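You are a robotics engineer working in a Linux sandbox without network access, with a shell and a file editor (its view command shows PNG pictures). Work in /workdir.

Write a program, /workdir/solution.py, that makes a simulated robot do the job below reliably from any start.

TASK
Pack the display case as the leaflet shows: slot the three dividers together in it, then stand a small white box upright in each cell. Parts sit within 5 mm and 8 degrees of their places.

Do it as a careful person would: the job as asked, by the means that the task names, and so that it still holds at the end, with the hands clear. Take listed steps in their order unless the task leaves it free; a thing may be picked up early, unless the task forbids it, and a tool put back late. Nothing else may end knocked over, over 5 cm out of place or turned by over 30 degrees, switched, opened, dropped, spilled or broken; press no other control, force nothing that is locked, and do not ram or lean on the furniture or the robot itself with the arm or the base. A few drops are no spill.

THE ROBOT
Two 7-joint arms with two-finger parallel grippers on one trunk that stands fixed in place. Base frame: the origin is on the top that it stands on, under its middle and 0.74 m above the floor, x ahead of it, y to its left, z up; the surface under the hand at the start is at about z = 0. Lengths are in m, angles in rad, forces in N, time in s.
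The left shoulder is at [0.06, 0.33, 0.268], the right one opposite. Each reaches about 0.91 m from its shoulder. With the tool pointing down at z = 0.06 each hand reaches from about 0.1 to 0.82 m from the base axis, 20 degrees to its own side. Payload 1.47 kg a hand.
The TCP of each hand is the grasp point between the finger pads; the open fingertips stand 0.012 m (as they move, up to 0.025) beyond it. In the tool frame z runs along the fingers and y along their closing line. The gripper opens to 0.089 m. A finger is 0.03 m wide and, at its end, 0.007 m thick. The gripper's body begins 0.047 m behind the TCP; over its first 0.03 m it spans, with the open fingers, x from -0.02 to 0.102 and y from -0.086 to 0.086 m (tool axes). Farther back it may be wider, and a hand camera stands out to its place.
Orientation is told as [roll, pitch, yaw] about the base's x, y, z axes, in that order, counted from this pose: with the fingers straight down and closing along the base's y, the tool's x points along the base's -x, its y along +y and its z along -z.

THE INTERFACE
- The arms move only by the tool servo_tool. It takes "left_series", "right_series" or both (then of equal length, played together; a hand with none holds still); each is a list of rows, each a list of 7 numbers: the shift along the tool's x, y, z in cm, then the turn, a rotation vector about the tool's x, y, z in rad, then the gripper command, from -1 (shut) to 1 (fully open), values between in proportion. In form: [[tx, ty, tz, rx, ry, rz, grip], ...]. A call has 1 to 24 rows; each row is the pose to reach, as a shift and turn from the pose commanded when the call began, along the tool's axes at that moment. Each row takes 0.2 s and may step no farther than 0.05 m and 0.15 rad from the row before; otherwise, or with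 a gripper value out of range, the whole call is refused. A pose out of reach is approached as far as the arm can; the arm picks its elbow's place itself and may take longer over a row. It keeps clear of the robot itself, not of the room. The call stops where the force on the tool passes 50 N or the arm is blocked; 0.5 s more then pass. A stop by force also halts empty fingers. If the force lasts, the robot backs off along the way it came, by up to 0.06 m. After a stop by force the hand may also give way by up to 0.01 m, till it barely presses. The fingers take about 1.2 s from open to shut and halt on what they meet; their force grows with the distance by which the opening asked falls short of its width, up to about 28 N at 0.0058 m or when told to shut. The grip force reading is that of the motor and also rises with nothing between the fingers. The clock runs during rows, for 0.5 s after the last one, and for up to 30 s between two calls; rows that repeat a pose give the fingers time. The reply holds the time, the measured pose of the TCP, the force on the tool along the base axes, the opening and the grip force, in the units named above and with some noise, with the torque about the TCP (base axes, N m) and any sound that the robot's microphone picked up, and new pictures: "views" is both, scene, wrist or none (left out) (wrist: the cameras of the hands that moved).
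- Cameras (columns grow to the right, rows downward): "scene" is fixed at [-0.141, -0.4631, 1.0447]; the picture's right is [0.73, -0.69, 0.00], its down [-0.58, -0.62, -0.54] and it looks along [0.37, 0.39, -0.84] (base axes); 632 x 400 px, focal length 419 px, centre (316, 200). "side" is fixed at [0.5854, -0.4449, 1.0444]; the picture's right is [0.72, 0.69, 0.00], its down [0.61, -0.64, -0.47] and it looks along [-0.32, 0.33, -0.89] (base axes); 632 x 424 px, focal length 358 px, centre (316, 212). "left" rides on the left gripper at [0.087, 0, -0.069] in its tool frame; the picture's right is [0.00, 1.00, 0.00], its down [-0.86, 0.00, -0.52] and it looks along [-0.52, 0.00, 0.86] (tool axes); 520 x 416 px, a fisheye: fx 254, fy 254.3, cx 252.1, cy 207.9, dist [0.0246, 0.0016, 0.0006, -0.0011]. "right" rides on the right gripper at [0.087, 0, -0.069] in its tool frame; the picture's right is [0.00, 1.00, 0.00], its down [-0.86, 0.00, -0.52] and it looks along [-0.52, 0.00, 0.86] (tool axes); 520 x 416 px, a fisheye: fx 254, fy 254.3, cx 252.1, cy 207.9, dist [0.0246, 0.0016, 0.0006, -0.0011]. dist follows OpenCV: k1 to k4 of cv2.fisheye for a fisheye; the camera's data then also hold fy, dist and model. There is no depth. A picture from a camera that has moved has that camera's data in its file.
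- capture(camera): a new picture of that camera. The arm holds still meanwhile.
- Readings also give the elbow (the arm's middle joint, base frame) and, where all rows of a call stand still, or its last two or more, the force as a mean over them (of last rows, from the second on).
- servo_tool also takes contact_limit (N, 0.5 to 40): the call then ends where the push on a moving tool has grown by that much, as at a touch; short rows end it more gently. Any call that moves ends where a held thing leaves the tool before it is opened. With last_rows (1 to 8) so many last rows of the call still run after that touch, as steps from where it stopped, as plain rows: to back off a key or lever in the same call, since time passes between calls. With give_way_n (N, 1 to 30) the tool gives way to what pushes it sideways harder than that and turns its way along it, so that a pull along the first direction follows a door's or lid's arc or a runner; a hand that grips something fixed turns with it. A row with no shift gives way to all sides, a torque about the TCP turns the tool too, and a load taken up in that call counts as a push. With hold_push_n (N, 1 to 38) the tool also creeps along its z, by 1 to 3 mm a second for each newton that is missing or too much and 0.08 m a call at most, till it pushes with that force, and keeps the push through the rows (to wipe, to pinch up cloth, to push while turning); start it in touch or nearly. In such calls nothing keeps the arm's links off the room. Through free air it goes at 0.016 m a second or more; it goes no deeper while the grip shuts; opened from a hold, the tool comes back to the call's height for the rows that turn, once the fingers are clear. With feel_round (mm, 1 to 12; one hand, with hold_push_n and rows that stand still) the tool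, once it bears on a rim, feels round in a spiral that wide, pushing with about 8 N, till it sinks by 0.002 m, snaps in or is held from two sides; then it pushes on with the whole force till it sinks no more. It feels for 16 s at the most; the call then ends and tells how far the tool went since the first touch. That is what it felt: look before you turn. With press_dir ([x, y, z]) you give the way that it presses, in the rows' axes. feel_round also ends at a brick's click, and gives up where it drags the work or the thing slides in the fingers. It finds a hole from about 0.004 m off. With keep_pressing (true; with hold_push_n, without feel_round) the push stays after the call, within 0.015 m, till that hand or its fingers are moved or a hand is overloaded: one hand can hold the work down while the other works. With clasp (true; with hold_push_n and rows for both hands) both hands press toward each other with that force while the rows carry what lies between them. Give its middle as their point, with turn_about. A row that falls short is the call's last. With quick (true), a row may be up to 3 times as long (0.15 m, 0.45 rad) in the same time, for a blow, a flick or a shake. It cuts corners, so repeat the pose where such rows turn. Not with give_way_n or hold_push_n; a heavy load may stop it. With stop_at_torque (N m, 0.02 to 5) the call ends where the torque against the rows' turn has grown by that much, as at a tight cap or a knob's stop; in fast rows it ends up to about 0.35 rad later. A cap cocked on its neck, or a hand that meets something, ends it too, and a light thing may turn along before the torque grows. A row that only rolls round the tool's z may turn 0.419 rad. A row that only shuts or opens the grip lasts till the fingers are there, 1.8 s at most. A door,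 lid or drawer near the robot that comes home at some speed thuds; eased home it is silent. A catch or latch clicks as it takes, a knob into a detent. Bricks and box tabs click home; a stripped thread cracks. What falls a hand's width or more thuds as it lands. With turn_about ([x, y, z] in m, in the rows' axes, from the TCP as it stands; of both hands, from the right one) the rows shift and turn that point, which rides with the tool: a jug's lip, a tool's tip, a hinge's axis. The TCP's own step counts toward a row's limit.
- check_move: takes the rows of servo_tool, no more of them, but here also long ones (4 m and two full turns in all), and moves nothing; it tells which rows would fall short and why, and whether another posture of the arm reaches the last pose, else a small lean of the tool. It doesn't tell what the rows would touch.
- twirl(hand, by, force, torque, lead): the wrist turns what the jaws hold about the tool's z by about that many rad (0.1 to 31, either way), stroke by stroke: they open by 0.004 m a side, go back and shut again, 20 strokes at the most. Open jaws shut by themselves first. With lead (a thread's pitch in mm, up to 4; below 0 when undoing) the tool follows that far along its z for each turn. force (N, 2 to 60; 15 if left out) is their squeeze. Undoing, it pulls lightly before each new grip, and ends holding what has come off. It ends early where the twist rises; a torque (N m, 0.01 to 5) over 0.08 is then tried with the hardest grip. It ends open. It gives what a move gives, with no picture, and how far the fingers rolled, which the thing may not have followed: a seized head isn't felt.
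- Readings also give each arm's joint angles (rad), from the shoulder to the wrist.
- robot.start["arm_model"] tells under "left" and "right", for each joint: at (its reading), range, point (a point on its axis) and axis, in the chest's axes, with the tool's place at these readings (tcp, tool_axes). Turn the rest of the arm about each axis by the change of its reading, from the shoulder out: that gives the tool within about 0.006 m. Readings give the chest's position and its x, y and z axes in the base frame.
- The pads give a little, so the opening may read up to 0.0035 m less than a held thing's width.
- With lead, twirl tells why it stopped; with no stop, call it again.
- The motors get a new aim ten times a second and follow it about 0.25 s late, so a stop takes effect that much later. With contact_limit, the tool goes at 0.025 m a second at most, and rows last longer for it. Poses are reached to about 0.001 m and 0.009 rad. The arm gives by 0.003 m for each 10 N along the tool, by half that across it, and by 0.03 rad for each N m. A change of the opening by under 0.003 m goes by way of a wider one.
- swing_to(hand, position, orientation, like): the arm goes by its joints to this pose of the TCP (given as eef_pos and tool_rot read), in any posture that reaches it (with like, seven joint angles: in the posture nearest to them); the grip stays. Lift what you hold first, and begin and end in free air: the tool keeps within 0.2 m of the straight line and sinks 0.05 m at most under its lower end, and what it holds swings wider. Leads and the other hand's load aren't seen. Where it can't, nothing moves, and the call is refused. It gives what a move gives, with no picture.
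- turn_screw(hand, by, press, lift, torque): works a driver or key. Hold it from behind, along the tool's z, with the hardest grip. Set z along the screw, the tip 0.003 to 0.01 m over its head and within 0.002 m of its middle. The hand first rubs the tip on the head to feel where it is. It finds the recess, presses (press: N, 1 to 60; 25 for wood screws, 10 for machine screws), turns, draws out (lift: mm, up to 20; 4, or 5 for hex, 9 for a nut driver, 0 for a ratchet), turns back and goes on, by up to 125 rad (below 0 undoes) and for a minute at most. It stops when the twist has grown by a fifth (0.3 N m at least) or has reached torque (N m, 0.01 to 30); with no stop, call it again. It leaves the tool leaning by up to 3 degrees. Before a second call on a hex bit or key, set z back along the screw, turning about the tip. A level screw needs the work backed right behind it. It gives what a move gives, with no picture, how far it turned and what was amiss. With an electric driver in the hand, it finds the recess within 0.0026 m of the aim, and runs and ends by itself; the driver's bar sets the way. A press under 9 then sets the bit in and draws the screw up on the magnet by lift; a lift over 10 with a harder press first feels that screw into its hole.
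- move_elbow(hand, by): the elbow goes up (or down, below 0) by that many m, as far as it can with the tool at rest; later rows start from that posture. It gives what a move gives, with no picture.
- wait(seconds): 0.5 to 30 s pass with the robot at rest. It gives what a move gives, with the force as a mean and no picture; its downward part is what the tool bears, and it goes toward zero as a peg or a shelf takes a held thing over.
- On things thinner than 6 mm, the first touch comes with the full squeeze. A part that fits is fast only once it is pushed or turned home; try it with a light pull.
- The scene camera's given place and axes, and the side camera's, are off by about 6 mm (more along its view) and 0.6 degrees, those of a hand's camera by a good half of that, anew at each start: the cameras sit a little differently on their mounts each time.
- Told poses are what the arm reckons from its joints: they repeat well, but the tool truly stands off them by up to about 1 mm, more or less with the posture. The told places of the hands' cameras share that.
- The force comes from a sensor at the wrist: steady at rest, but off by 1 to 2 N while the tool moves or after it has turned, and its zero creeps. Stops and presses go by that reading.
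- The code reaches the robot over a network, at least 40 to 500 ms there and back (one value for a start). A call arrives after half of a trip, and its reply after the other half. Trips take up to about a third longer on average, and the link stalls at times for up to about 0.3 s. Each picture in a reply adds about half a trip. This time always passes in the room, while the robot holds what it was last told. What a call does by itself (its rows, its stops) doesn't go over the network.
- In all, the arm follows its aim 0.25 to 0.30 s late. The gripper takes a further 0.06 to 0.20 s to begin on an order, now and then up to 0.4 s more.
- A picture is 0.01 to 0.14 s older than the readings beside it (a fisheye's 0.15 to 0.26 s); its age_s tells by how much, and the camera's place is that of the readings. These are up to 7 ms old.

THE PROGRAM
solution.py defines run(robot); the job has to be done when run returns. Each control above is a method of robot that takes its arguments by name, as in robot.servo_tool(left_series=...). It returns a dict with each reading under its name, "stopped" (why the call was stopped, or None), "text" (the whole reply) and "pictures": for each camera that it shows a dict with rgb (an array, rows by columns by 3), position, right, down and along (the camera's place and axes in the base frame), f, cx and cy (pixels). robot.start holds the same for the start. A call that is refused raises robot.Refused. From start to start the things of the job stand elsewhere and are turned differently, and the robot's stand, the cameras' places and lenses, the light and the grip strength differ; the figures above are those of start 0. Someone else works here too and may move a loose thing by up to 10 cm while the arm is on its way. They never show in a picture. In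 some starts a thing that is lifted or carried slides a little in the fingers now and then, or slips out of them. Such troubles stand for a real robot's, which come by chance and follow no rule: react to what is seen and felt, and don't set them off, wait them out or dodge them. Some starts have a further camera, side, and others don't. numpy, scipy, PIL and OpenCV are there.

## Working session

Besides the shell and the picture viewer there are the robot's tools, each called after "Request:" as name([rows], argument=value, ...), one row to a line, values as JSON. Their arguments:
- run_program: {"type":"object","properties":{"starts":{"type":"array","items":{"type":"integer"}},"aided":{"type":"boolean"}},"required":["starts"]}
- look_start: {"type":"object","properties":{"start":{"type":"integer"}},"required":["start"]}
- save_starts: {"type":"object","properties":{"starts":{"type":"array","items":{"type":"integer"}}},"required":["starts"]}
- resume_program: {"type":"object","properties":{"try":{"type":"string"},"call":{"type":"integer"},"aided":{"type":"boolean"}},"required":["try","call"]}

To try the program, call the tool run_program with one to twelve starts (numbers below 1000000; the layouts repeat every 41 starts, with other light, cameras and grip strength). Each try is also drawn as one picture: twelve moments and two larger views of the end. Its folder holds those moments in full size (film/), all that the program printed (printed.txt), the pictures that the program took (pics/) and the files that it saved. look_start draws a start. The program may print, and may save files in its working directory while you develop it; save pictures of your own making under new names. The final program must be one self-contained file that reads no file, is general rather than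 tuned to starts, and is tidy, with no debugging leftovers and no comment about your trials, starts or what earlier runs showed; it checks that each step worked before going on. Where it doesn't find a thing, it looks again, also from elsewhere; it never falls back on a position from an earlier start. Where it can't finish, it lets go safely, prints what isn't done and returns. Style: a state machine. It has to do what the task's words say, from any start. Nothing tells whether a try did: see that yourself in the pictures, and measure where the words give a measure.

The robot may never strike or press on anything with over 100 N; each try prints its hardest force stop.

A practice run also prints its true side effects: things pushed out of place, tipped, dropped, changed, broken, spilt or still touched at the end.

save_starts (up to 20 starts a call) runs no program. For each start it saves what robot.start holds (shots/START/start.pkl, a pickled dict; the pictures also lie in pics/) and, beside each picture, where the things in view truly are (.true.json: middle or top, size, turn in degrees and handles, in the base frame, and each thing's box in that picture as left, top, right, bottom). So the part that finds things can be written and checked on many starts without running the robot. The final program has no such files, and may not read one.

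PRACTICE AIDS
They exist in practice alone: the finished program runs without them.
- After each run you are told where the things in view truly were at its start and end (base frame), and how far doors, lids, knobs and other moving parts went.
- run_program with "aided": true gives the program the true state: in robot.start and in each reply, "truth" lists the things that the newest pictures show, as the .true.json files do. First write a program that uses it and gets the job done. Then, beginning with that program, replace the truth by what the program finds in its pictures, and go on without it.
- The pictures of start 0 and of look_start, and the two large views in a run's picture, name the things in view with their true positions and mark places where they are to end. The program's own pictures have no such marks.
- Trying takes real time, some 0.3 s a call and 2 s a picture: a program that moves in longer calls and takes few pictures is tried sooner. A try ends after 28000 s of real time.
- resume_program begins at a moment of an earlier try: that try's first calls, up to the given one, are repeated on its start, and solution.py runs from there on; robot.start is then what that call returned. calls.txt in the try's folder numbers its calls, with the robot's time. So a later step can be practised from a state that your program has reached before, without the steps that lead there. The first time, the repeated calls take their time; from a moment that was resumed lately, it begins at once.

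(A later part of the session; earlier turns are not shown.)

```bash
cd /workdir/dev; cat p5_job.py
```

```text
# ------------------------------------------------------------------------------ the job

SURVEYS = ([(angle, 0.36, 0.42, 0.3) for angle in (1.1, 0.45, -0.2, -0.85)],
           [(angle, 0.27, 0.44, 0.1) for angle in (1.5, 0.7, -0.1, -0.9)],
           [(angle, 0.42, 0.46, 0.5) for angle in (0.9, 0.4, -0.1, -0.6)])
# Turn of the hand, its lean, the camera's distance, and the point of the case that it looks at.
CALIBRATION_VIEWS = ((-1.9, 0, 0.20, (0, 0)), (-0.9, 0.4, 0.25, (0.04, 0)), (0, 0, 0.19, (-0.04, 0)),
                     (0.9, -0.15, 0.30, (0, 0)), (1.9, 0.15, 0.21, (0, 0)))
ROUND_VIEWS = ((-1.5, -0.2), (0, 0.75), (1.5, -0.2), (0, -0.2), (-0.9, 0.65), (0.9, 0.65), (0, 0.3), (-1.5, 0.1),
               (1.5, 0.1), (0, 1.0))
LOOKOUT_HEIGHT = 0.23
INSERTION_FORCE = 7     # N
MOST_MISSES = 16
MOST_SETBACKS = 25


@dataclass(eq=False)
class Place:
    """Where a part belongs; `pose` is in the frame of the case, whose y points away from the robot."""
    name: str
    kind: str
    pose: np.ndarray
    part: Thing = None


def packing_order():
    def place(name, kind, x=0.0, y=0.0, yaw=0.0):
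        return Place(name, kind, upright((x, y, CARD + (SIZES[kind][2] - SIZES["case"][2]) / 2), yaw))

    rows = {"far": ROW_PITCH, "near": -ROW_PITCH, "middle": 0}
    columns = {"left": -COLUMN_PITCH / 2, "right": COLUMN_PITCH / 2}
    return ([place("the short divider", "short divider", yaw=np.pi / 2)]
            + [place(f"the {row} long divider", "long divider", y=rows[row] / 2) for row in ("far", "near")]
            + [place(f"the {row} {column} box", "box", columns[column], rows[row]) for row in rows for column in columns])


class Aiming:
    """Learns from where a part is stopped how far the aim at its place is off."""

    def __init__(self, place, goal):
        """`goal` is the part's pose in the frame of the case."""
        self.errors = lattice(np.arange(-18, 19), np.arange(-12, 13)) * 0.0005
        self.odds = (1 + np.sum((self.errors / (0.003, 0.002)) ** 2, axis=1)) ** -2
        # How far short it stops if it is too far toward its +x, +y, -x or -y.
        if place.kind == "box":
            beyond = carry(goal, np.r_[np.eye(3)[:2], -np.eye(3)[:2]] * (COLUMN_PITCH, ROW_PITCH, 0))
            self.ledges = np.where((np.abs(beyond) > np.array(SIZES["case"]) / 2).any(axis=1), 0.077, 0.088)
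        else:
            self.ledges = np.array([0.078, 0.042, 0.078, 0.042])

    def shortfalls(self, aim):
        off = self.errors + aim
        return ((np.c_[off, -off] > 0.0012) * self.ledges).max(axis=1)

    def best(self):
        return max(self.errors, key=lambda aim: self.odds[self.shortfalls(aim) == 0].sum())

    def learn(self, aim, shortfall):
        expected = self.shortfalls(aim)
        self.odds *= np.where(expected == 0, 0.002, 0.1 + np.exp(-((expected - shortfall) / 0.008) ** 2))


class Job:
    """The state machine. Each state is a method that does one step, checks it and returns the next state."""

    def __init__(self, robot):
        readings = dict(robot.start)
        self.robot = robot
        self.arms = [Arm(robot, name, readings) for name in ("right", "left")]
        self.arms[1].other, self.arms[0].other = self.arms
        self.bench = Bench(self.arms)
        self.places = packing_order()
        self.views = []
        self.surveys = self.setbacks = 0
        self.calibrated = False
        self.barred = set()     # transfers that the arms turned out unable to make
        self.place = self.transfer = self.hold = self.aiming = None
        self.misses = 0

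    def run(self):
        state = self.raise_hands
        while state:
            try:
                state = state()
            except (Setback, self.robot.Refused) as setback:
                print(f"Setback: {setback}")
                self.setbacks += 1
                state = self.recover if self.setbacks < MOST_SETBACKS else self.finish

    @property
    def part(self):
        return self.transfer.part

    # states: getting to know the bench

    def raise_hands(self):
        for arm in self.arms:
            arm.move(at_height(arm.aim, max(SWING_HEIGHT + 0.01, arm.aim[2, 3])))
        for arm in sorted(self.arms, key=lambda arm: -abs(arm.pose[1, 3])):
            arm.swing(arm.parking)
        return self.survey

    def survey(self):
        self.views = []
        for arm in self.arms:
            self.use(arm)
            arm.asked_opening = FULL_OPENING
            for viewpoint in SURVEYS[self.surveys % len(SURVEYS)]:
                if self.travel(arm.outward(*viewpoint)):
                    self.views.append(arm.look())
        self.surveys += 1
        return self.find_parts if self.calibrated else self.find_case

    def find_case(self):
        self.bench.things = [thing for _, thing in find("case", self.views, [], 1)]
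        self.bench.things += [thing for _, thing in find("leaflet", self.views, self.bench.things, 1, 0.65)]
        if len(self.bench.things) < 2 and self.surveys < len(SURVEYS):
            return self.survey
        return self.calibrate_cameras if self.bench.case else self.finish

    def calibrate_cameras(self):
        case = self.bench.case
        for arm in self.arms[::-1]:
            self.use(arm)
            for turn, lean, distance, spot in CALIBRATION_VIEWS:
                target = carry(case.pose, (*spot, case.half[2]))
                pose = view_pose(target, arm.azimuth(target) + turn, lean, distance)
                if self.travel(at_height(pose, max(pose[2, 3], TRAVEL_HEIGHT))):
                    self.views.append(arm.look())
            if calibrate([view for view in self.views if view.arm is arm], case, self.bench.things) < 80:
                raise Setback(f"the {arm.name} camera does not show the rim of the case well enough")
        self.calibrated = True
        return self.find_parts

    def find_parts(self):
        self.add_found_parts(self.views)
        if any(self.missing(kind) for kind in PARTS) and self.surveys < len(SURVEYS):
            return self.survey
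        return self.choose

    def search(self):
        """Looks from higher up at where a part was expected, and over the whole bench if that fails."""
        target = self.part.middle
        self.bench.things.remove(self.part)
        self.arm.asked_opening = FULL_OPENING
        views = [self.arm.look() for turn, lean in ((-0.6, 0.3), (0.6, 0.6))
                 if self.travel(view_pose(target, self.arm.azimuth(target) + turn, lean, 0.38))]
        for box in self.bench.all("box", packed=False):
            near = views and np.linalg.norm(box.middle - target) < 0.2
            if near and likeness("box", np.array([(*box.middle[:2], yaw_of(box.pose))]), views, [])[0] < 0.5:
                self.bench.things.remove(box)
        if views:
            self.add_found_parts(views)
        self.surveys = 0
        return self.survey if self.missing(self.part.kind) else self.choose

    # states: fetching a part

    def choose(self):
        """Picks the part and the grasp for the next place, so that the later places can be served as well."""
        places = [place for place in self.places if not place.part]
        if not places:
            return self.inspect
        self.place = places[0]
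        parts = self.bench.all(self.place.kind, packed=False)
        if not parts:
            return self.finish
        pickups = [self.bench.pickups(part) for part in parts]
        options = [[self.cheapest(part, self.bench.case.pose @ place.pose, ways) for part, ways in zip(parts, pickups)]
                   for place in places[:len(parts)]]
        costs = np.array([[option.cost if option else 100 for option in row] for row in options], float)
        costs[0] *= 1.5
        self.transfer = options[0][linear_sum_assignment(costs)[1][0]] or self.relay(parts, pickups)
        if not self.transfer:
            self.barred.clear()
            raise Setback(f"no arm can bring {self.place.name}")
        return self.approach

    def approach(self):
        transfer, part = self.transfer, self.part
        self.use(transfer.arm)
        self.arm.asked_opening = approach_opening(part)
        if self.travel(lifted(part, part.pose) @ transfer.grasp):
            if not self.spot_part(0.012):
                self.setbacks += 1
                print(f"The {part.kind} is not where it was.")
                return self.search if self.setbacks < MOST_SETBACKS else self.finish
            if self.rehearse():
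                return self.grip
        self.barred.add(transfer.key)
        return self.choose

    def grip(self):
        arm, part, grasp = self.arm, self.part, self.transfer.grasp
        if not arm.move(shifted(part.pose @ grasp, 0.05 * UP)) or not self.spot_part(0.005):
            raise Setback(f"the {part.kind} is not under the hand")
        if not arm.move(shifted(part.pose @ grasp, 0.04 * UP), part.pose @ grasp, step=0.005, contact_limit=5):
            self.barred.add(self.transfer.key)
            raise Setback(f"the fingers did not get down round the {part.kind}")
        arm.settle(part.pose @ grasp)
        arm.set_opening(0)
        view = arm.look()
        if not arm.grips(part):
            raise Setback(f"the fingers closed to {1000 * arm.opening:.0f} mm, not on the {part.kind}")
        part.pose = upright(part.middle, yaw_of(view.tool @ inverse(grasp)))
        measure(part, view, 0.004, [], (0.002, 0.002, 0.0002))
        self.hold = Hold(part, view)
        return self.lift

    def lift(self):
        start = self.arm.aim
        self.arm.move(shifted(start, 0.03 * UP), step=0.012)
        self.check_grip()
        self.arm.move(lifted(self.part, self.part.pose) @ self.hold.grasp)
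        self.check_hold()
        return self.bring

    def bring(self):
        if not self.travel(lifted(self.part, self.transfer.goal) @ self.hold.grasp):
            self.check_grip()
            self.barred.add(self.transfer.key)
            raise Setback(f"no way to carry the {self.part.kind}")
        self.aiming, self.misses = Aiming(self.place, inverse(self.bench.case.pose) @ self.transfer.goal), 0
        return self.align if self.transfer.packs else self.set_down

    def set_down(self):
        """Stands the held part on the bench or in the stand."""
        self.check_hold()
        end = self.transfer.goal @ self.hold.grasp
        self.arm.move(shifted(end, 0.125 * UP))
        self.arm.settle(shifted(end, 0.125 * UP))
        self.arm.move(shifted(end, -0.003 * UP), step=0.005, contact_limit=5)
        self.part.pose = self.transfer.goal
        self.let_go()
        return self.choose

    # states: packing it

    def align(self):
        """Holds the part level just above its place."""
        self.check_hold()
        self.arm.move(self.hovering(self.transfer.goal) @ self.hold.grasp, step=0.015)
        self.check_hold()
        return self.insert

    def insert(self):
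        """Lowers the part gently; where it meets something, it is lifted again for a better aim."""
        arm, aim = self.arm, self.aiming.best()
        goal = self.transfer.goal @ frame((*aim, 0))
        stages = [self.hovering(goal), shifted(goal, 0.094 * UP), shifted(goal, 0.05 * UP)]
        if self.part.kind == "box" and self.misses > 1:
            stages[1:2] = self.corner_first(goal)
        for stage in stages:
            if not arm.move(stage @ self.hold.grasp, step=0.003, contact_limit=INSERTION_FORCE):
                break
            arm.settle(stage @ self.hold.grasp)
        else:
            seat = goal @ self.hold.grasp
            arm.move(shifted(seat, self.last_height(seat) * UP), step=0.003, contact_limit=INSERTION_FORCE)
        self.check_hold()
        shortfall = (arm.pose @ inverse(self.hold.grasp))[2, 3] - goal[2, 3]
        if shortfall < (0.05 if self.part.kind == "box" else 0.03):
            return self.release
        self.aiming.learn(aim, shortfall)
        self.misses += 1
        arm.move(at_height(arm.aim, (self.hovering(goal) @ self.hold.grasp)[2, 3]), step=0.01)
        if self.misses == MOST_MISSES:
            raise Setback(f"{self.place.name} does not go in")
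        return self.insert

    def release(self):
        self.arm.set_opening(self.arm.opening + 0.011)
        self.hold, self.part.pose = None, self.transfer.goal
        return self.press

    def press(self):
        """Pushes the part home with the shut fingers, and feels how high its top then stands."""
        arm, part = self.arm, self.part
        touch = part.pose @ frame((0, 0.0035, 0)) @ self.transfer.grasp
        tips = carry(touch, lattice((-FINGER_WIDTH / 2, FINGER_WIDTH / 2), [0], [fingertip(0)]))
        touch = shifted(touch, (part.middle[2] + part.half[2] - tips[:, 2].min()) * UP)
        arm.move(at_height(arm.aim, touch[2, 3] + 0.012), step=0.01)
        arm.set_opening(0)
        if arm.opening < 0.001:
            arm.move(shifted(touch, 0.008 * UP), shifted(touch, -0.007 * UP), step=0.002, contact_limit=INSERTION_FORCE)
        excess = arm.pose[2, 3] - touch[2, 3]
        if abs(excess) > 0.003:
            raise Setback(f"the top of {self.place.name} is {1000 * excess:.0f} mm off its height")
        part.packed, self.place.part = True, part
        self.barred.clear()
        self.rise()
        return self.choose

    def inspect(self):
        return self.finish

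    # states: trouble, and the end

    def recover(self):
        """Frees the hand: a part that it still holds goes back to where it came from."""
        if not self.calibrated:
            return self.survey
        if self.hold and self.arm.grips(self.part) and self.transfer.goal is not self.part.pose:
            self.rise()
            self.transfer = Transfer(self.arm, self.part, self.hold.grasp, self.part.pose, 0, packs=False)
            return self.bring
        self.let_go()
        return self.choose

    def finish(self):
        try:
            self.let_go()
            self.park()
        except (Setback, self.robot.Refused) as setback:
            print(f"Setback: {setback}")
        undone = [place.name for place in self.places if not place.part]
        print("Not in place: " + ", ".join(undone) + "." if undone else "The case is packed.")

    # moves

    def use(self, arm):
        """One arm works at a time; the other waits behind the bench's edge."""
        if arm is not self.arm:
            self.park()
            self.arm = arm

    def park(self):
        arm = self.arm
        if apart(arm.pose, arm.parking)[0] < 0.02:
            return
        if not arm.may_swing(arm.aim):
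            gate = arm.outward(arm.side * arm.azimuth(arm.aim[:3, 3]), 0.33, SWING_HEIGHT + 0.02)
            self.travel(gate @ frame(rotvec=(0, 0, -np.clip(arm.span_and_roll(arm.aim)[1], -1.5, 1.5))))
        if not self.travel(arm.parking):
            raise Setback(f"the {arm.name} arm cannot get out of the way")

    def travel(self, end):
        """Takes the hand, with what it holds, to `end` by a clear way; tells whether it got there."""
        arm = self.arm
        if not np.isfinite(arm.strain(end)):
            return False
        if not self.hold and arm.may_swing(arm.aim) and arm.may_swing(end) and arm.swing(end):
            return True
        path = next(filter(arm.can_follow, self.routes(arm.aim, end, self.hold and self.hold.grasp)), None)
        if path is None or not arm.move(*path, step=0.048):
            return False
        if not self.hold and np.abs(arm.elbow_up(end) - arm.joints).max() > 0.35:
            arm.swing(end)
        return True

    def routes(self, start, end, grasp):
        """A few clear paths; with a grasp, for the hand with the part in it."""
        arm = self.arm
        if grasp is None:
            routes = self.bench.routes(arm, start, arm.joints, end, max(arm.opening, arm.asked_opening))
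        else:
            load = load_balls(self.part, grasp)
            routes = self.bench.routes(arm, start, arm.joints, end, 2 * self.part.half[1], load, [self.part])
        return itertools.islice(routes, 10)

    def rehearse(self):
        """Asks the robot whether it can make the whole transfer, before anything is touched."""
        part, grasp, goal = self.part, self.transfer.grasp, self.transfer.goal
        high = lifted(part, part.pose) @ grasp
        return any(self.arm.can_follow([part.pose @ grasp, high, *path, goal @ grasp])
                   for path in self.routes(high, lifted(part, goal) @ grasp, grasp))

    def rise(self):
        arm = self.arm
        top = lifted(self.part, self.part.pose) @ self.transfer.grasp if self.transfer else arm.aim
        if arm.aim[2, 3] < top[2, 3] - 0.04:
            arm.move(shifted(arm.aim, 0.035 * UP), step=0.01)
        arm.move(at_height(arm.aim, max(arm.aim[2, 3], top[2, 3])))

    def let_go(self):
        """Lowers a held part till it rests on something, opens the fingers and lifts the hand clear."""
        arm = self.arm
        if self.hold and arm.grips(self.part) and not self.part.packed and arm.aim[2, 3] > TRAVEL_HEIGHT:
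            arm.move(at_height(arm.aim, 0.08), step=0.005, contact_limit=4)
        if self.transfer:
            arm.set_opening(max(arm.asked_opening, arm.opening + 0.008, 2 * self.part.half[1] + 0.010))
        self.hold = None
        self.rise()

    def hovering(self, goal):
        """The part's pose over `goal`, clear of all that is in the case."""
        top = max(thing.middle[2] + thing.half[2] for thing in self.bench.packing)
        return at_height(goal, max(top, 0.091) + 0.012 + self.part.half[2])

    def corner_first(self, goal):
        """Poses by which a box enters with the corner by the short divider, and so parts the long ones."""
        x, _, z = self.part.half
        inward = np.sign((self.bench.case.middle - goal[:3, 3]) @ goal[:3, 0])
        corner = frame((inward * x, 0, 0.005 - z))
        tipped = goal @ corner @ frame(rotvec=(0, inward * 0.11, 0)) @ inverse(corner)
        return [shifted(tipped, 0.094 * UP), shifted(tipped, 0.080 * UP), shifted(goal, 0.080 * UP)]

    def look_round(self, target, count, distance):
        """Up to `count` views of `target` from different sides."""
        arm, views = self.arm, []
        for turn, lean in ROUND_VIEWS:
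            pose = view_pose(target, arm.azimuth(target) + turn, lean, distance)
            if len(views) < count and self.travel(at_height(pose, max(pose[2, 3], LOOKOUT_HEIGHT))):
                views.append(arm.look())
        return views

    def last_height(self, seat):
        """How far above `seat` the way down ends: the fingers do not fit in beside a packed box."""
        fingers = placed_balls(seat, hand_balls(2 * self.part.half[1]))
        beside = [box for box in self.bench.all("box", packed=True) if (box.distance(fingers[:, :3]) < fingers[:, 3]).any()]
        lowest = (fingers[:, 2] - fingers[:, 3]).min()
        return max([box.middle[2] + box.half[2] + 0.001 - lowest for box in beside], default=-0.004)

    # checks and measurements

    def check_grip(self):
        if not self.arm.grips(self.part):
            raise Setback(f"the {self.part.kind} slipped out of the fingers")

    def check_hold(self):
        """Takes a picture and finds in it how the part sits in the fingers."""
        view = self.arm.look()
        self.check_grip()
        if self.hold.update(view) < 0.5:
            raise Setback(f"the {self.part.kind} has slid too far in the fingers")
        return view

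    def spot_part(self, reach):
        """Measures the part from above; tells whether it is there."""
        part = copy.copy(self.part)
        marks = measure(part, self.arm.look(), reach, [thing for thing in self.bench.things if thing is not self.part])
        ends = {mark.along[1] for mark in marks if abs(mark.along[1]) > 0.5}
        if len(marks) < 7 or not ends:
            return False
        self.part.pose = part.pose
        return True

    # bookkeeping

    def missing(self, kind):
        return sum(place.kind == kind for place in self.places) - len(self.bench.all(kind))

    def add_found_parts(self, views):
        things = self.bench.things
        if not self.bench.stand:
            for _, self.bench.stand in find("stand", views, things, 1, 0.45):
                things += [Thing(kind, self.bench.stand.pose @ frame((0, y, 0))) for kind, y in STAND_SLOTS]
        for kind in PARTS:
            if self.missing(kind) and (self.bench.stand or kind == "box"):
                things += [thing for _, thing in find(kind, views, things, self.missing(kind))]

    def cheapest(self, part, goal, pickups):
        return self.bench.cheapest_transfer(part, goal, pickups, self.barred)

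    def relay(self, parts, pickups):
        """A transfer that stands a box on a free spot which both arms reach."""
        spots = sorted(lattice(np.arange(0.25, 0.52, 0.03), np.arange(-0.3, 0.31, 0.03), [0.03]),
                       key=lambda spot: np.hypot(spot[0] - 0.35, spot[1]))
        free = [spot for spot in spots if all(thing.distance(spot) > 0.1 for thing in [*self.bench.things, self.bench.stand])]
        options = [self.cheapest(part, standing("box", (*spot[:2], yaw)).pose, ways)
                   for part, ways in zip(parts, pickups) if part.kind == "box" for spot in free[:2] for yaw in (0, np.pi / 2)]
        best = min(filter(None, options), key=lambda option: option.cost, default=None)
        return best and replace(best, packs=False)


def run(robot):
    Job(robot).run()
```

```bash
cd /workdir/dev; cat p4_vision.py
```

```text
# ------------------------------------------------------------------------------ pictures

STRIPE_SIDE = 0.0165    # the two pink stripes on a box's top, from its middle
BOX_ROUNDING = 0.002
CARDS = ("short divider", "long divider", "stand")


class View:
    """A picture from a hand's camera, with the place that it was taken from."""

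    def __init__(self, picture, arm):
        self.rgb = picture["rgb"].astype(np.float32) + 4
        self.usual_red = np.median(self.rgb[..., 0])
        self.arm, self.tool = arm, arm.pose
        self.robot_balls = np.r_[arm.link_balls(arm.joints), arm.other.balls()]
        self.focus = np.array([picture["f"], picture["fy"]])
        self.centre = np.array([picture["cx"], picture["cy"]])
        self.distortion = np.r_[picture["dist"][::-1], 1]
        self.clear = self.clear_of_hand(arm.opening)

    @property
    def pose(self):
        return self.tool @ self.arm.camera_mount @ frame(self.arm.camera_error[:3], self.arm.camera_error[3:6])

    @property
    def eye(self):
        return self.pose[:3, 3]

    def pixels(self, points):
        local = carry(inverse(self.pose), points)
        radius = np.maximum(np.hypot(local[..., 0], local[..., 1]), 1e-9)
        angle = np.minimum(np.arctan2(radius, local[..., 2]), 1.5)
        scale = angle * np.polyval(self.distortion, angle ** 2) / radius
        return self.centre + self.focus * (1 + self.arm.camera_error[6]) * local[..., :2] * scale[..., None]

    def rays(self):
        """The direction in which each pixel looks."""
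        rows, columns = np.indices(self.clear.shape)
        flat = (np.dstack([columns, rows]) - self.centre) / (self.focus * (1 + self.arm.camera_error[6]))
        angles = np.linspace(0, 1.5, 100)
        angle = np.interp(np.linalg.norm(flat, axis=-1), angles * np.polyval(self.distortion, angles ** 2), angles)
        return np.dstack([unit(flat) * np.sin(angle)[..., None], np.cos(angle)]) @ self.pose[:3, :3].T

    def clear_of_hand(self, opening):
        """2 where the picture shows the room, 1 on the gripper, 0 outside the lens's circle."""
        lens, mask = np.zeros(self.rgb.shape[:2], np.uint8), np.full(self.rgb.shape[:2], 2, np.uint8)
        cv2.circle(lens, self.centre.astype(int).tolist(), int(1.06 * self.focus[0]), 1, -1)
        tip, pad = fingertip(opening), opening / 2
        solids = [[(x, y, z) for x in (-0.02, 0.03) for y in (-0.05, 0, 0.05) for z in (-0.058, -0.07)]]
        finger = ((-0.001, -0.002), (0.009, -0.002), (-0.001, 0.06), (0.016, 0.04))
        links = ((0, 0.04), (0.028, 0.042), (0.05, 0.09), (-0.01, 0.09))
        for side, outline in itertools.product((-1, 1), (finger, links)):
            solids.append([(x, side * (pad + y), tip - z) for x in (-0.017, 0.017) for y, z in outline])
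        for solid in solids:
            cv2.fillConvexPoly(mask, cv2.convexHull(self.pixels(carry(self.tool, solid)).astype(np.int32)), 1)
        return (lens * mask).astype(np.float32)

    def blurred(self, width):
        view = copy.copy(self)
        view.rgb = cv2.GaussianBlur(self.rgb, (0, 0), width)
        return view

    def sample(self, points, hiders=()):
        """The colours at a table of points, and whether each point is in sight."""
        pixels = self.pixels(points).astype(np.float32)
        before_fingers = (points - self.tool[:3, 3]) @ self.tool[:3, 0] > 0.02
        seen = cv2.remap(self.clear, pixels, None, cv2.INTER_LINEAR) + before_fingers > 1.99
        for thing in hiders:
            seen &= ~thing.hides(points, self.eye)
        return np.maximum(cv2.remap(self.rgb, pixels, None, cv2.INTER_LINEAR), 4), seen


def ramp(values, low, high):
    return np.clip((values - low) / (high - low), 0, 1)


def brownness(colours):
    red, green, blue = np.moveaxis(colours, -1, 0)
    return ramp(blue / red, 0.82, 0.7) * ramp(blue / green, 0.93, 0.86) * ramp(green / red, 1.02, 0.95)


def pinkness(colours):
    return np.log(colours[..., 0] / colours[..., 1])


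def lattice(*axes):
    return np.array(list(itertools.product(*axes)), float)


# ------------------------------------------------------------------------------ finding things
# A likeness tells, for each of many upright poses, how much (0 to 1) a view looks as if the
# thing stood there. `look(probes)` gives the colours at points of the thing's own frame.


def outline_probes(half_length, half_width, margin):
    """Three points by each side of a rectangle, `margin` outside it."""
    shares = np.array([-0.65, 0, 0.65])
    return np.r_[lattice((-half_length - margin, half_length + margin), shares * half_width, [0]),
                 lattice((-half_width - margin, half_width + margin), shares * half_length, [0])[:, (1, 0, 2)]]


def lighter_inside(inside, outside):
    sides = ramp(inside[..., 0] / outside[..., 0], 1.04, 1.3).reshape(-1, 4, 3).mean(axis=2)
    return 0.75 * sides.mean(axis=1) + 0.25 * sides.min(axis=1)


def case_likeness(look, half):
    inside, outside = (brownness(look(outline_probes(*half[:2], margin) + UP * half[2])) for margin in (-0.007, 0.005))
    return (inside * (1 - outside)).mean(axis=1) * brownness(look(outline_probes(*half[:2] / 2, 0) + UP * half[2])).mean(axis=1)


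def leaflet_likeness(look, half):
    """Judged by its lower half, since its top is mostly out of the picture."""
    def border(margin):
        return look(np.r_[lattice((-half[0] - margin, half[0] + margin), [0], half[2] * np.array([-0.85, -0.5, -0.15])),
                          lattice(np.linspace(-0.9, 0.9, 6) * half[0], [0], [-half[2] - margin])])

    outside = border(0.012)
    sheet = look(lattice(np.linspace(-0.9, 0.9, 6) * half[0], [0], half[2] * np.array([-0.9, -0.5, -0.1])))
    light = ramp(sheet[..., 0] / np.median(outside[..., 0], axis=1, keepdims=True), 1.1, 1.4).mean(axis=1)
    return lighter_inside(border(-0.012), outside) * ramp(light, 0.2, 0.75)


def box_likeness(look, half):
    inside, outside = (look(outline_probes(*half[:2], margin) + UP * half[2]) for margin in (-0.005, 0.004))
    lengthwise = np.linspace(-0.045, 0.045, 4)
    stripes, plain = (look(lattice(lengthwise, (-y, y), half[2:])) for y in (STRIPE_SIDE, 0.006))
    glare = ramp(plain[..., 1], 250, 257)
    striped = np.maximum(ramp(pinkness(stripes) - pinkness(plain), 0.005, 0.04), 0.6 * glare).mean(axis=1)
    white = ramp(np.ptp(np.log(plain[..., 0] / plain[..., 2]), axis=1), 0.35, 0.2) * (1 - brownness(plain).mean(axis=1))
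    return white * np.sqrt(lighter_inside(inside, outside) * striped)


def divider_likeness(look, half):
    lengthwise = np.linspace(-1, 1, 8) * (half[0] - 0.005)

    def brown(xs, y, heights):
        return [brownness(look(lattice(xs, [side * y], heights))) for side in (-1, 1)]

    face = np.maximum(*brown(lengthwise, 0.001, (0, half[2] - 0.004))).mean(axis=1)
    beside = np.minimum(*brown(lengthwise, 0.006, half[2:])).mean(axis=1)
    beyond = np.maximum(*brown((-half[0] - 0.007, half[0] + 0.007), 0.001, [half[2] - 0.004])).mean(axis=1)
    return face ** 2 * (1 - 0.7 * beside) * (1 - 0.5 * beyond)


def stand_likeness(look, _half):
    return np.mean([divider_likeness(lambda probes, y=y: look(probes + (0, y, 0)), np.array(SIZES[kind]) / 2)
                    for kind, y in STAND_SLOTS], axis=0)


LIKENESSES = {"case": case_likeness, "leaflet": leaflet_likeness, "box": box_likeness, "stand": stand_likeness,
              "short divider": divider_likeness, "long divider": divider_likeness}


def standing(kind, place):
    """The thing as it stands on the bench or in its stand at (x, y, yaw)."""
    lean = LEAFLET_LEAN if kind == "leaflet" else 0
    z = SIZES[kind][2] / 2 * np.cos(lean) + (STAND_FLOOR if kind in CARDS else 0)
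    return Thing(kind, upright((*place[:2], z), place[2]) @ frame(rotvec=(-lean, 0, 0)))


def likeness(kind, places, views, hiders):
    """The likeness over all views for each place (x, y, yaw); near, steep and whole views count most."""
    model = standing(kind, (0, 0, 0))
    total, weights = np.zeros(len(places)), np.full(len(places), 0.1)
    middles = np.c_[places[:, :2], np.full(len(places), model.middle[2] + model.half[2] * (kind != "leaflet"))]
    for view in views:
        way = view.eye - middles
        shown = np.flatnonzero(unit(way) @ view.pose[:3, 2] < -0.5)
        sights = []

        def look(probes):
            x, y, z = carry(model.pose, probes).T
            spots = places[shown, :1] + 1j * places[shown, 1:2] + np.exp(1j * places[shown, 2:]) * (x + 1j * y)
            colours, seen = view.sample(np.dstack(np.broadcast_arrays(spots.real, spots.imag, z)))
            sights.append(seen)
            return colours

        if len(shown):
            score = LIKENESSES[kind](look, model.half)
            weight = ramp(np.hstack(sights).mean(axis=1), 0.6, 1) ** 3
            weight *= unit(way[shown])[:, 2] ** 2 / np.linalg.norm(way[shown], axis=1)
            for thing in hiders:
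                weight *= ~thing.hides(middles[shown], view.eye)
            total[shown] += weight * score
            weights[shown] += weight
    return total / weights


def likely_spots(kind, spots, views, hiders):
    """The spots (x, y) where the views best agree on the colour of the thing's middle."""
    model = standing(kind, (0, 0, 0))
    if kind in CARDS:
        probes = lattice([0], [0], (0, 0.02, 0.04))
    else:
        probes = lattice((-0.012, 0.012), (-0.012, 0.012), [model.half[2] * (kind != "leaflet")])
    points = np.c_[spots, np.full(len(spots), model.middle[2])][:, None] + probes
    total, count = np.zeros(len(spots)), np.ones(len(spots))
    for view, chunk in itertools.product(views, np.array_split(np.arange(len(spots)), 1 + len(spots) // 30000)):
        colours, seen = view.sample(points[chunk], hiders)
        brown = brownness(colours)
        fits = brown if kind not in ("box", "leaflet") else ramp(colours[..., 0] / view.usual_red, 0.9, 2) * (1 - brown)
        total[chunk] += (fits * seen).sum(axis=1)
        count[chunk] += seen.sum(axis=1)
    return spots[np.argsort(-total / count)[:700 if kind in CARDS else 1500]]


def find(kind, views, known, most, least=0.5):
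    """Up to `most` things of a kind that stand clear of the known ones: [(likeness, thing)], best first."""
    pitch = 0.01 if kind in ("case", "leaflet") else 0.005
    hiders = [thing for thing in known if thing.kind == "leaflet"]
    spots = lattice(np.arange(-0.1, 0.85, pitch), np.arange(-0.95, 0.95, pitch))
    for thing in known:
        spots = spots[thing.distance(np.c_[spots, np.full(len(spots), 0.07)]) > 0.015]
    spots = likely_spots(kind, spots, views, hiders)
    yaws = np.linspace(-np.pi, 0, 36, endpoint=False)
    scores = np.array([likeness(kind, np.c_[spots, np.full(len(spots), yaw)], views, hiders) for yaw in yaws])
    places, scores = np.c_[spots, yaws[scores.argmax(axis=0)]], scores.max(axis=0)
    found = []
    for _ in range(most + 6):
        if scores.max() < least / 2:
            break
        place = places[scores.argmax()]
        scores[np.linalg.norm(spots - place[:2], axis=1) < 0.025] = 0
        for step in (0.6 * pitch, 0.4 * pitch, 0.2 * pitch):
            trials = place + lattice(*[range(-2, 3)] * 3) * step * (1, 1, 2 / SIZES[kind][0])
            results = likeness(kind, trials, views, hiders)
            place = trials[results >= 0.97 * results.max()].mean(axis=0)
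        found.append((results.max(), standing(kind, place)))
    return without_overlaps([pair for pair in found if pair[0] >= least], known)[:most]


def without_overlaps(found, known):
    kept = []
    for score, thing in sorted(found, key=lambda pair: -pair[0]):
        spine = carry(thing.pose, lattice(np.linspace(-0.6, 0.6, 9) * thing.half[0], [0], [0]))
        if all(other.distance(spine).min() > 0.012 for other in known + [t for _, t in kept]):
            kept.append((score, thing))
    return kept


# ------------------------------------------------------------------------------ measuring
# A mark is a short straight piece of a thing's outline or pattern. Its response rates each
# place across it, from right to left; above 1 means that the mark shows there.


def steps(profile, spacing, blur=0.0007):
    """The height of the step at each place of a profile."""
    return ndimage.gaussian_filter1d(profile, blur / spacing, axis=0, order=1, mode="nearest") * 2.5 * blur / spacing


def card_edge(colours, spacing):
    """Card, whether light or dark, gives way to something that isn't brown."""
    profile = colours.mean(axis=0)
    strangeness = profile @ (-0.5, 0, 1)
    inside, outside = (np.roll(strangeness / profile.mean(axis=1), round(way / spacing)) for way in (0.002, -0.002))
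    return steps(strangeness, spacing) * ramp(inside, 0.4, 0.3) * ramp(outside, 0.15, 0.4) / 6


def card_end(colours, spacing):
    """A card seen edge on ends: the colour along its line becomes that of its surroundings."""
    strangeness = ndimage.gaussian_filter1d(colours @ (-0.5, 0, 1), 1, axis=0)
    beside = np.maximum(strangeness[0], strangeness[-1])
    return steps(np.clip(strangeness.min(axis=0) / np.maximum(beside, 10), 0, 1), spacing, 0.0013) / 0.25


def box_edge(colours, spacing):
    return -steps(colours.mean(axis=0) @ (1.3, 0, -0.5), spacing) / 8


def stripe(colours, spacing):
    rise, half_width = steps(pinkness(colours.mean(axis=0)), spacing), round(0.0035 / spacing)
    return np.minimum(np.roll(rise, half_width), -np.roll(rise, -half_width)) / 0.015


@dataclass
class Mark:
    response: object
    middle: np.ndarray
    along: np.ndarray
    length: float

    @property
    def left(self):
        return np.cross(UP, self.along)


def marks_along(response, start, end, length):
    start, end = np.array(start, float), np.array(end, float)
    whole = np.linalg.norm(end - start)
    count = max(1, round(whole / length))
    return [Mark(response, start + (end - start) * (k + 0.5) / count, unit(end - start), whole / count)
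            for k in range(count)]


def marks_of(thing, eye):
    """The marks, in the thing's frame, that show from `eye`; the thing lies to their right."""
    x, y, z = thing.half
    eye = carry(inverse(thing.pose), eye)
    marks = []
    for s in (-1, 1):
        if thing.kind == "case":
            marks += marks_along(card_edge, (s * 0.008, s * y, z), (s * (x - 0.004), s * y, z), 0.02)
            marks += marks_along(card_edge, (-s * (x - 0.004), s * y, z), (-s * 0.008, s * y, z), 0.02)
            marks += marks_along(card_edge, (s * x, s * (y - 0.004), z), (s * x, -s * (y - 0.004), z), 0.02)
        elif thing.kind == "box":
            marks += marks_along(stripe, (-0.05, s * STRIPE_SIDE, z), (0.05, s * STRIPE_SIDE, z), 0.02)
            side, end = rounded_edge(y, z, s * eye[1], eye[2]), rounded_edge(x, z, s * eye[0], eye[2])
            marks += marks_along(box_edge, (-s * 0.05, s * side[0], side[1]), (s * 0.05, s * side[0], side[1]), 0.033)
            marks += marks_along(box_edge, (s * end[0], s * 0.012, end[1]), (s * end[0], -s * 0.012, end[1]), 0.012)
            if s * eye[0] > x + 0.015 and not thing.packed:
                marks += marks_along(box_edge, (s * x, s * 0.012, 0.002 - z), (s * x, -s * 0.012, 0.002 - z), 0.012)
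        else:
            if s * eye[1] < y:
                marks += marks_along(card_edge, (-s * (x - 0.004), s * y, z), (s * (x - 0.004), s * y, z), 0.016)
            lower_corner = -z + 0.005 if thing.kind == "long divider" else 0.005
            corner = (s * x, 0, z if s * eye[0] < x else lower_corner)
            marks.append(Mark(card_end, np.array(corner), np.array([0, -s, 0]), 0.010))
    return marks


def rounded_edge(half, top, eye_out, eye_up):
    """Where on a box's rounded top edge the light top seems to end: (outward, upward)."""
    angle = np.clip(np.arctan2(eye_up - top, half - eye_out), 0, np.pi / 2)
    return half - BOX_ROUNDING * (1 - np.sin(angle)), top - BOX_ROUNDING * (1 - np.cos(angle))


def sight(view, thing, reach, hiders):
    """Seeks the thing's marks, all together, within `reach` of where they should be: [(mark, pixel)]."""
    spacing = 0.00025
    across = np.arange(-reach - 0.006, reach + 0.006, spacing)
    hiders = [other for other in hiders if other is not thing and other.distance(thing.middle) < 0.3]
    marks = marks_of(thing, view.eye)
    shifts = np.linspace(-reach, reach, 1 + 2 * round(reach / 0.001))
    changes = lattice(shifts, shifts, shifts / thing.half[0])
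    responses, offsets, votes = [], [], -20 * np.linalg.norm(changes[:, :2], axis=1)
    for mark in marks:
        along = np.linspace(-0.5, 0.5, 2 + int(mark.length / 0.0007)) * mark.length
        points = carry(thing.pose, mark.middle + across[:, None] * mark.left + along[:, None, None] * mark.along)
        colours, seen = view.sample(points)
        seen = seen.all(axis=0) & view.sample(points[[0, -1]], hiders)[1].all(axis=0)
        responses.append(np.maximum(mark.response(colours, spacing), 0) * ndimage.binary_erosion(seen, iterations=6))
        offsets.append(changes @ (*mark.left[:2], mark.middle @ mark.along))
        votes = votes + np.interp(offsets[-1], across, np.log1p(responses[-1] ** 2))
    found = []
    for mark, response, offset in zip(marks, responses, offsets):
        k = np.clip(np.argmax(response * (np.abs(across - offset[votes.argmax()]) < 0.0015 + reach / 8)), 1, len(across) - 2)
        before, peak, after = response[k - 1:k + 2]
        if peak > max(1, before, after) and min(before, after) > 0:
            place = across[k] + spacing * (after - before) / (4 * peak - 2 * before - 2 * after)
            found.append((mark, view.pixels(carry(thing.pose, mark.middle + place * mark.left))))
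    return found


def misses(view, pose, sightings):
    """By how many pixels the marks of a thing at `pose` miss their sightings."""
    if not sightings:
        return np.zeros(0)
    middles, alongs, pixels = map(np.array, zip(*[(mark.middle, mark.along, pixel) for mark, pixel in sightings]))
    expected = view.pixels(carry(pose, middles))
    way = unit(view.pixels(carry(pose, middles + 0.001 * alongs)) - expected)
    return way[:, 0] * (pixels - expected)[:, 1] - way[:, 1] * (pixels - expected)[:, 0]


def best_fit(residuals, spreads):
    """The changes, each expected within its spread, that best do away with the residuals (pixels)."""
    spreads = np.array(spreads)

    def without_strays(scaled):
        errors = residuals(scaled * spreads)
        return np.r_[2 * np.sign(errors) * np.sqrt(np.log1p((errors / 0.7) ** 2)), scaled]

    rough = least_squares(lambda scaled: np.r_[residuals(scaled * spreads), 0.3 * scaled], 0 * spreads, loss="soft_l1")
    return least_squares(without_strays, rough.x).x * spreads


def nudged(pose, change):
    return pose @ upright((change[0], change[1], 0), change[2])


def measure(thing, view, reach, hiders, spreads=(0.005, 0.005, 0.05)):
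    """Moves an upright thing to where the view shows it; gives the marks that agree with that."""
    expected = thing.pose
    for within in (reach, 0.6 * reach, 0.002):
        sightings = sight(view, thing, within, hiders)
        thing.pose = nudged(expected, best_fit(lambda change: misses(view, nudged(expected, change), sightings), spreads))
    return [mark for (mark, _), miss in zip(sightings, misses(view, thing.pose, sightings)) if abs(miss) < 2]


def calibrate(views, case, hiders, camera_spreads):
    """Finds, from several views of the case, its pose and how their camera sits on its mount.

    Gives the number of marks that agree with the result.
    """
    arm = views[0].arm
    known_error = arm.camera_error
    for reach in (0.014, 0.003):
        sightings = [sight(view, case, reach, hiders) for view in views]

        def residuals(change):
            arm.camera_error = known_error + change[3:]
            return np.concatenate([misses(v, nudged(case.pose, change), s) for v, s in zip(views, sightings)])

        change = best_fit(residuals, [0.01, 0.01, 0.1, *camera_spreads])
        errors = residuals(change)
        case.pose = nudged(case.pose, change)
    return np.sum(np.abs(errors) < 1)


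# ------------------------------------------------------------------------------ the part in the hand

SLIDE_LIMITS = (-0.009, -0.0015, -0.024, -0.25, -0.02), (0.009, 0.0015, 0.012, 0.25, 0.02)


class Hold:
    """A part in the fingers, watched for sliding by comparing its pattern with the picture of the grip."""

    def __init__(self, part, grasp):
        self.part, self.grasp, self.width = part, grasp, width_in(part, grasp)

    def watch(self, view):
        """Takes note of the pattern of the part, which is upright and pinched at its top."""
        part = self.part
        part.pose = view.tool @ inverse(self.grasp)
        measure(part, view, 0.004, [], (0.002, 0.002, 0.0002))
        self.grasp = self.first_grasp = inverse(part.pose) @ view.tool
        x, _, z = part.half
        near = np.sign(self.grasp[0, 0])
        held_at = near * self.grasp[0, 3]
        if part.kind == "box":
            top = np.arange(held_at - 0.03, x - BOX_ROUNDING, 0.001)
            path = np.r_[lattice(top, [z]), lattice([x], np.arange(z - 0.01, -z + 0.015, -0.003))]
            across, self.stride, self.blur = np.linspace(-0.0215, 0.0215, 24), 0.003, 1.8
        else:
            path = lattice(np.arange(max(-x, held_at - 0.07), x + 0.009, 0.001), [z])
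            across, self.stride, self.blur = (-0.001, 0, 0.001), 0.0015, 0.8
        self.points = np.array([[(near * along, side, height) for side in across] for along, height in path])
        self.shown = ((np.abs(path[:, 0] - held_at + 0.003) > 0.022) | (part.kind == "box"))[:, None, None]
        self.slide = np.zeros(5)
        self.pattern = self.patterns(view.blurred(self.blur), [self.slide])[0]

    def slid(self, slide):
        """The part's pose in the tool frame after a shift (x, y, z) and a turn (y, z) round the pinch."""
        return inverse(self.first_grasp) @ frame(slide[:3]) @ turned_about(self.first_grasp[:3, 3], (0, *slide[3:]))

    def patterns(self, view, slides):
        """For each slide the fine detail, free of shadows, that the view shows where the part would be."""
        points = np.array([carry(view.tool @ self.slid(slide), self.points.reshape(-1, 3)) for slide in slides])
        colours = view.sample(points)[0].reshape(-1, *self.points.shape) + 8
        detail = np.log(colours.sum(axis=-1, keepdims=True))
        detail -= ndimage.gaussian_filter1d(detail, 3, axis=1)
        if self.part.kind == "box":
            detail = np.concatenate([detail, 2 * pinkness(colours)[..., None]], axis=-1)
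            detail -= detail.mean(axis=2, keepdims=True)
            detail -= 0.7 * ndimage.gaussian_filter1d(detail, 5, axis=1)
        return unit((np.tanh(detail / 0.3) * self.shown).reshape(len(slides), -1))

    def polish(self, view, slide, scale):
        """Gauss-Newton steps from `slide`; gives the agreement and the slide that they end with."""
        for share in (0.5, 0.5, 0.3, 0.3, 0.2, 0.2, 0.1, 0.1, 0.1, 0.1):
            probes = np.diag(scale * share)
            slopes = (self.patterns(view, slide + probes) - self.patterns(view, slide - probes)).T / 2
            step = np.linalg.lstsq(slopes, self.pattern - self.patterns(view, [slide])[0], rcond=None)[0] @ probes
            trials = np.clip(slide + np.outer((0, 0.5, 1, 2, 4), step), *SLIDE_LIMITS)
            agreements = self.patterns(view, trials) @ self.pattern
            slide = trials[agreements.argmax()]
        return agreements.max(), slide

    def update(self, view):
        """Finds how the part now sits in the fingers; gives how well its pattern agrees with that (up to 1)."""
        view = view.blurred(self.blur)
        unmoved = self.patterns(view, [self.slide])[0] @ self.pattern
        if unmoved > 0.85:
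            return unmoved
        scale = self.stride * np.array([1, 0.6, 1, 20, 15])
        slides = lattice(*[np.arange(np.ceil(low / s), high // s + 1) * s for low, high, s in zip(*SLIDE_LIMITS, scale)])
        scores = np.concatenate([self.patterns(view, chunk) @ self.pattern
                                 for chunk in np.array_split(slides, 1 + len(slides) // 200)])
        results = [(unmoved, self.slide), self.polish(view, self.slide, scale)]
        for _ in range(6):
            slide = slides[scores.argmax()]
            scores[np.all(np.abs(slides - slide) < 2.5 * scale, axis=1)] = -1
            results.append(self.polish(view, slide, scale))

        def doubt(result):
            """A slide is believed only if it explains the picture much better; parts slide down, not along."""
            along, _, _, pitch, _ = change = result[1] - self.slide
            return np.log(1.02 - result[0]) + 0.45 * change.any() + (along / 0.006) ** 2 + (pitch / 0.2) ** 2

        agreement, self.slide = min(results, key=doubt)
        self.grasp = inverse(self.slid(self.slide))
        return agreement
```

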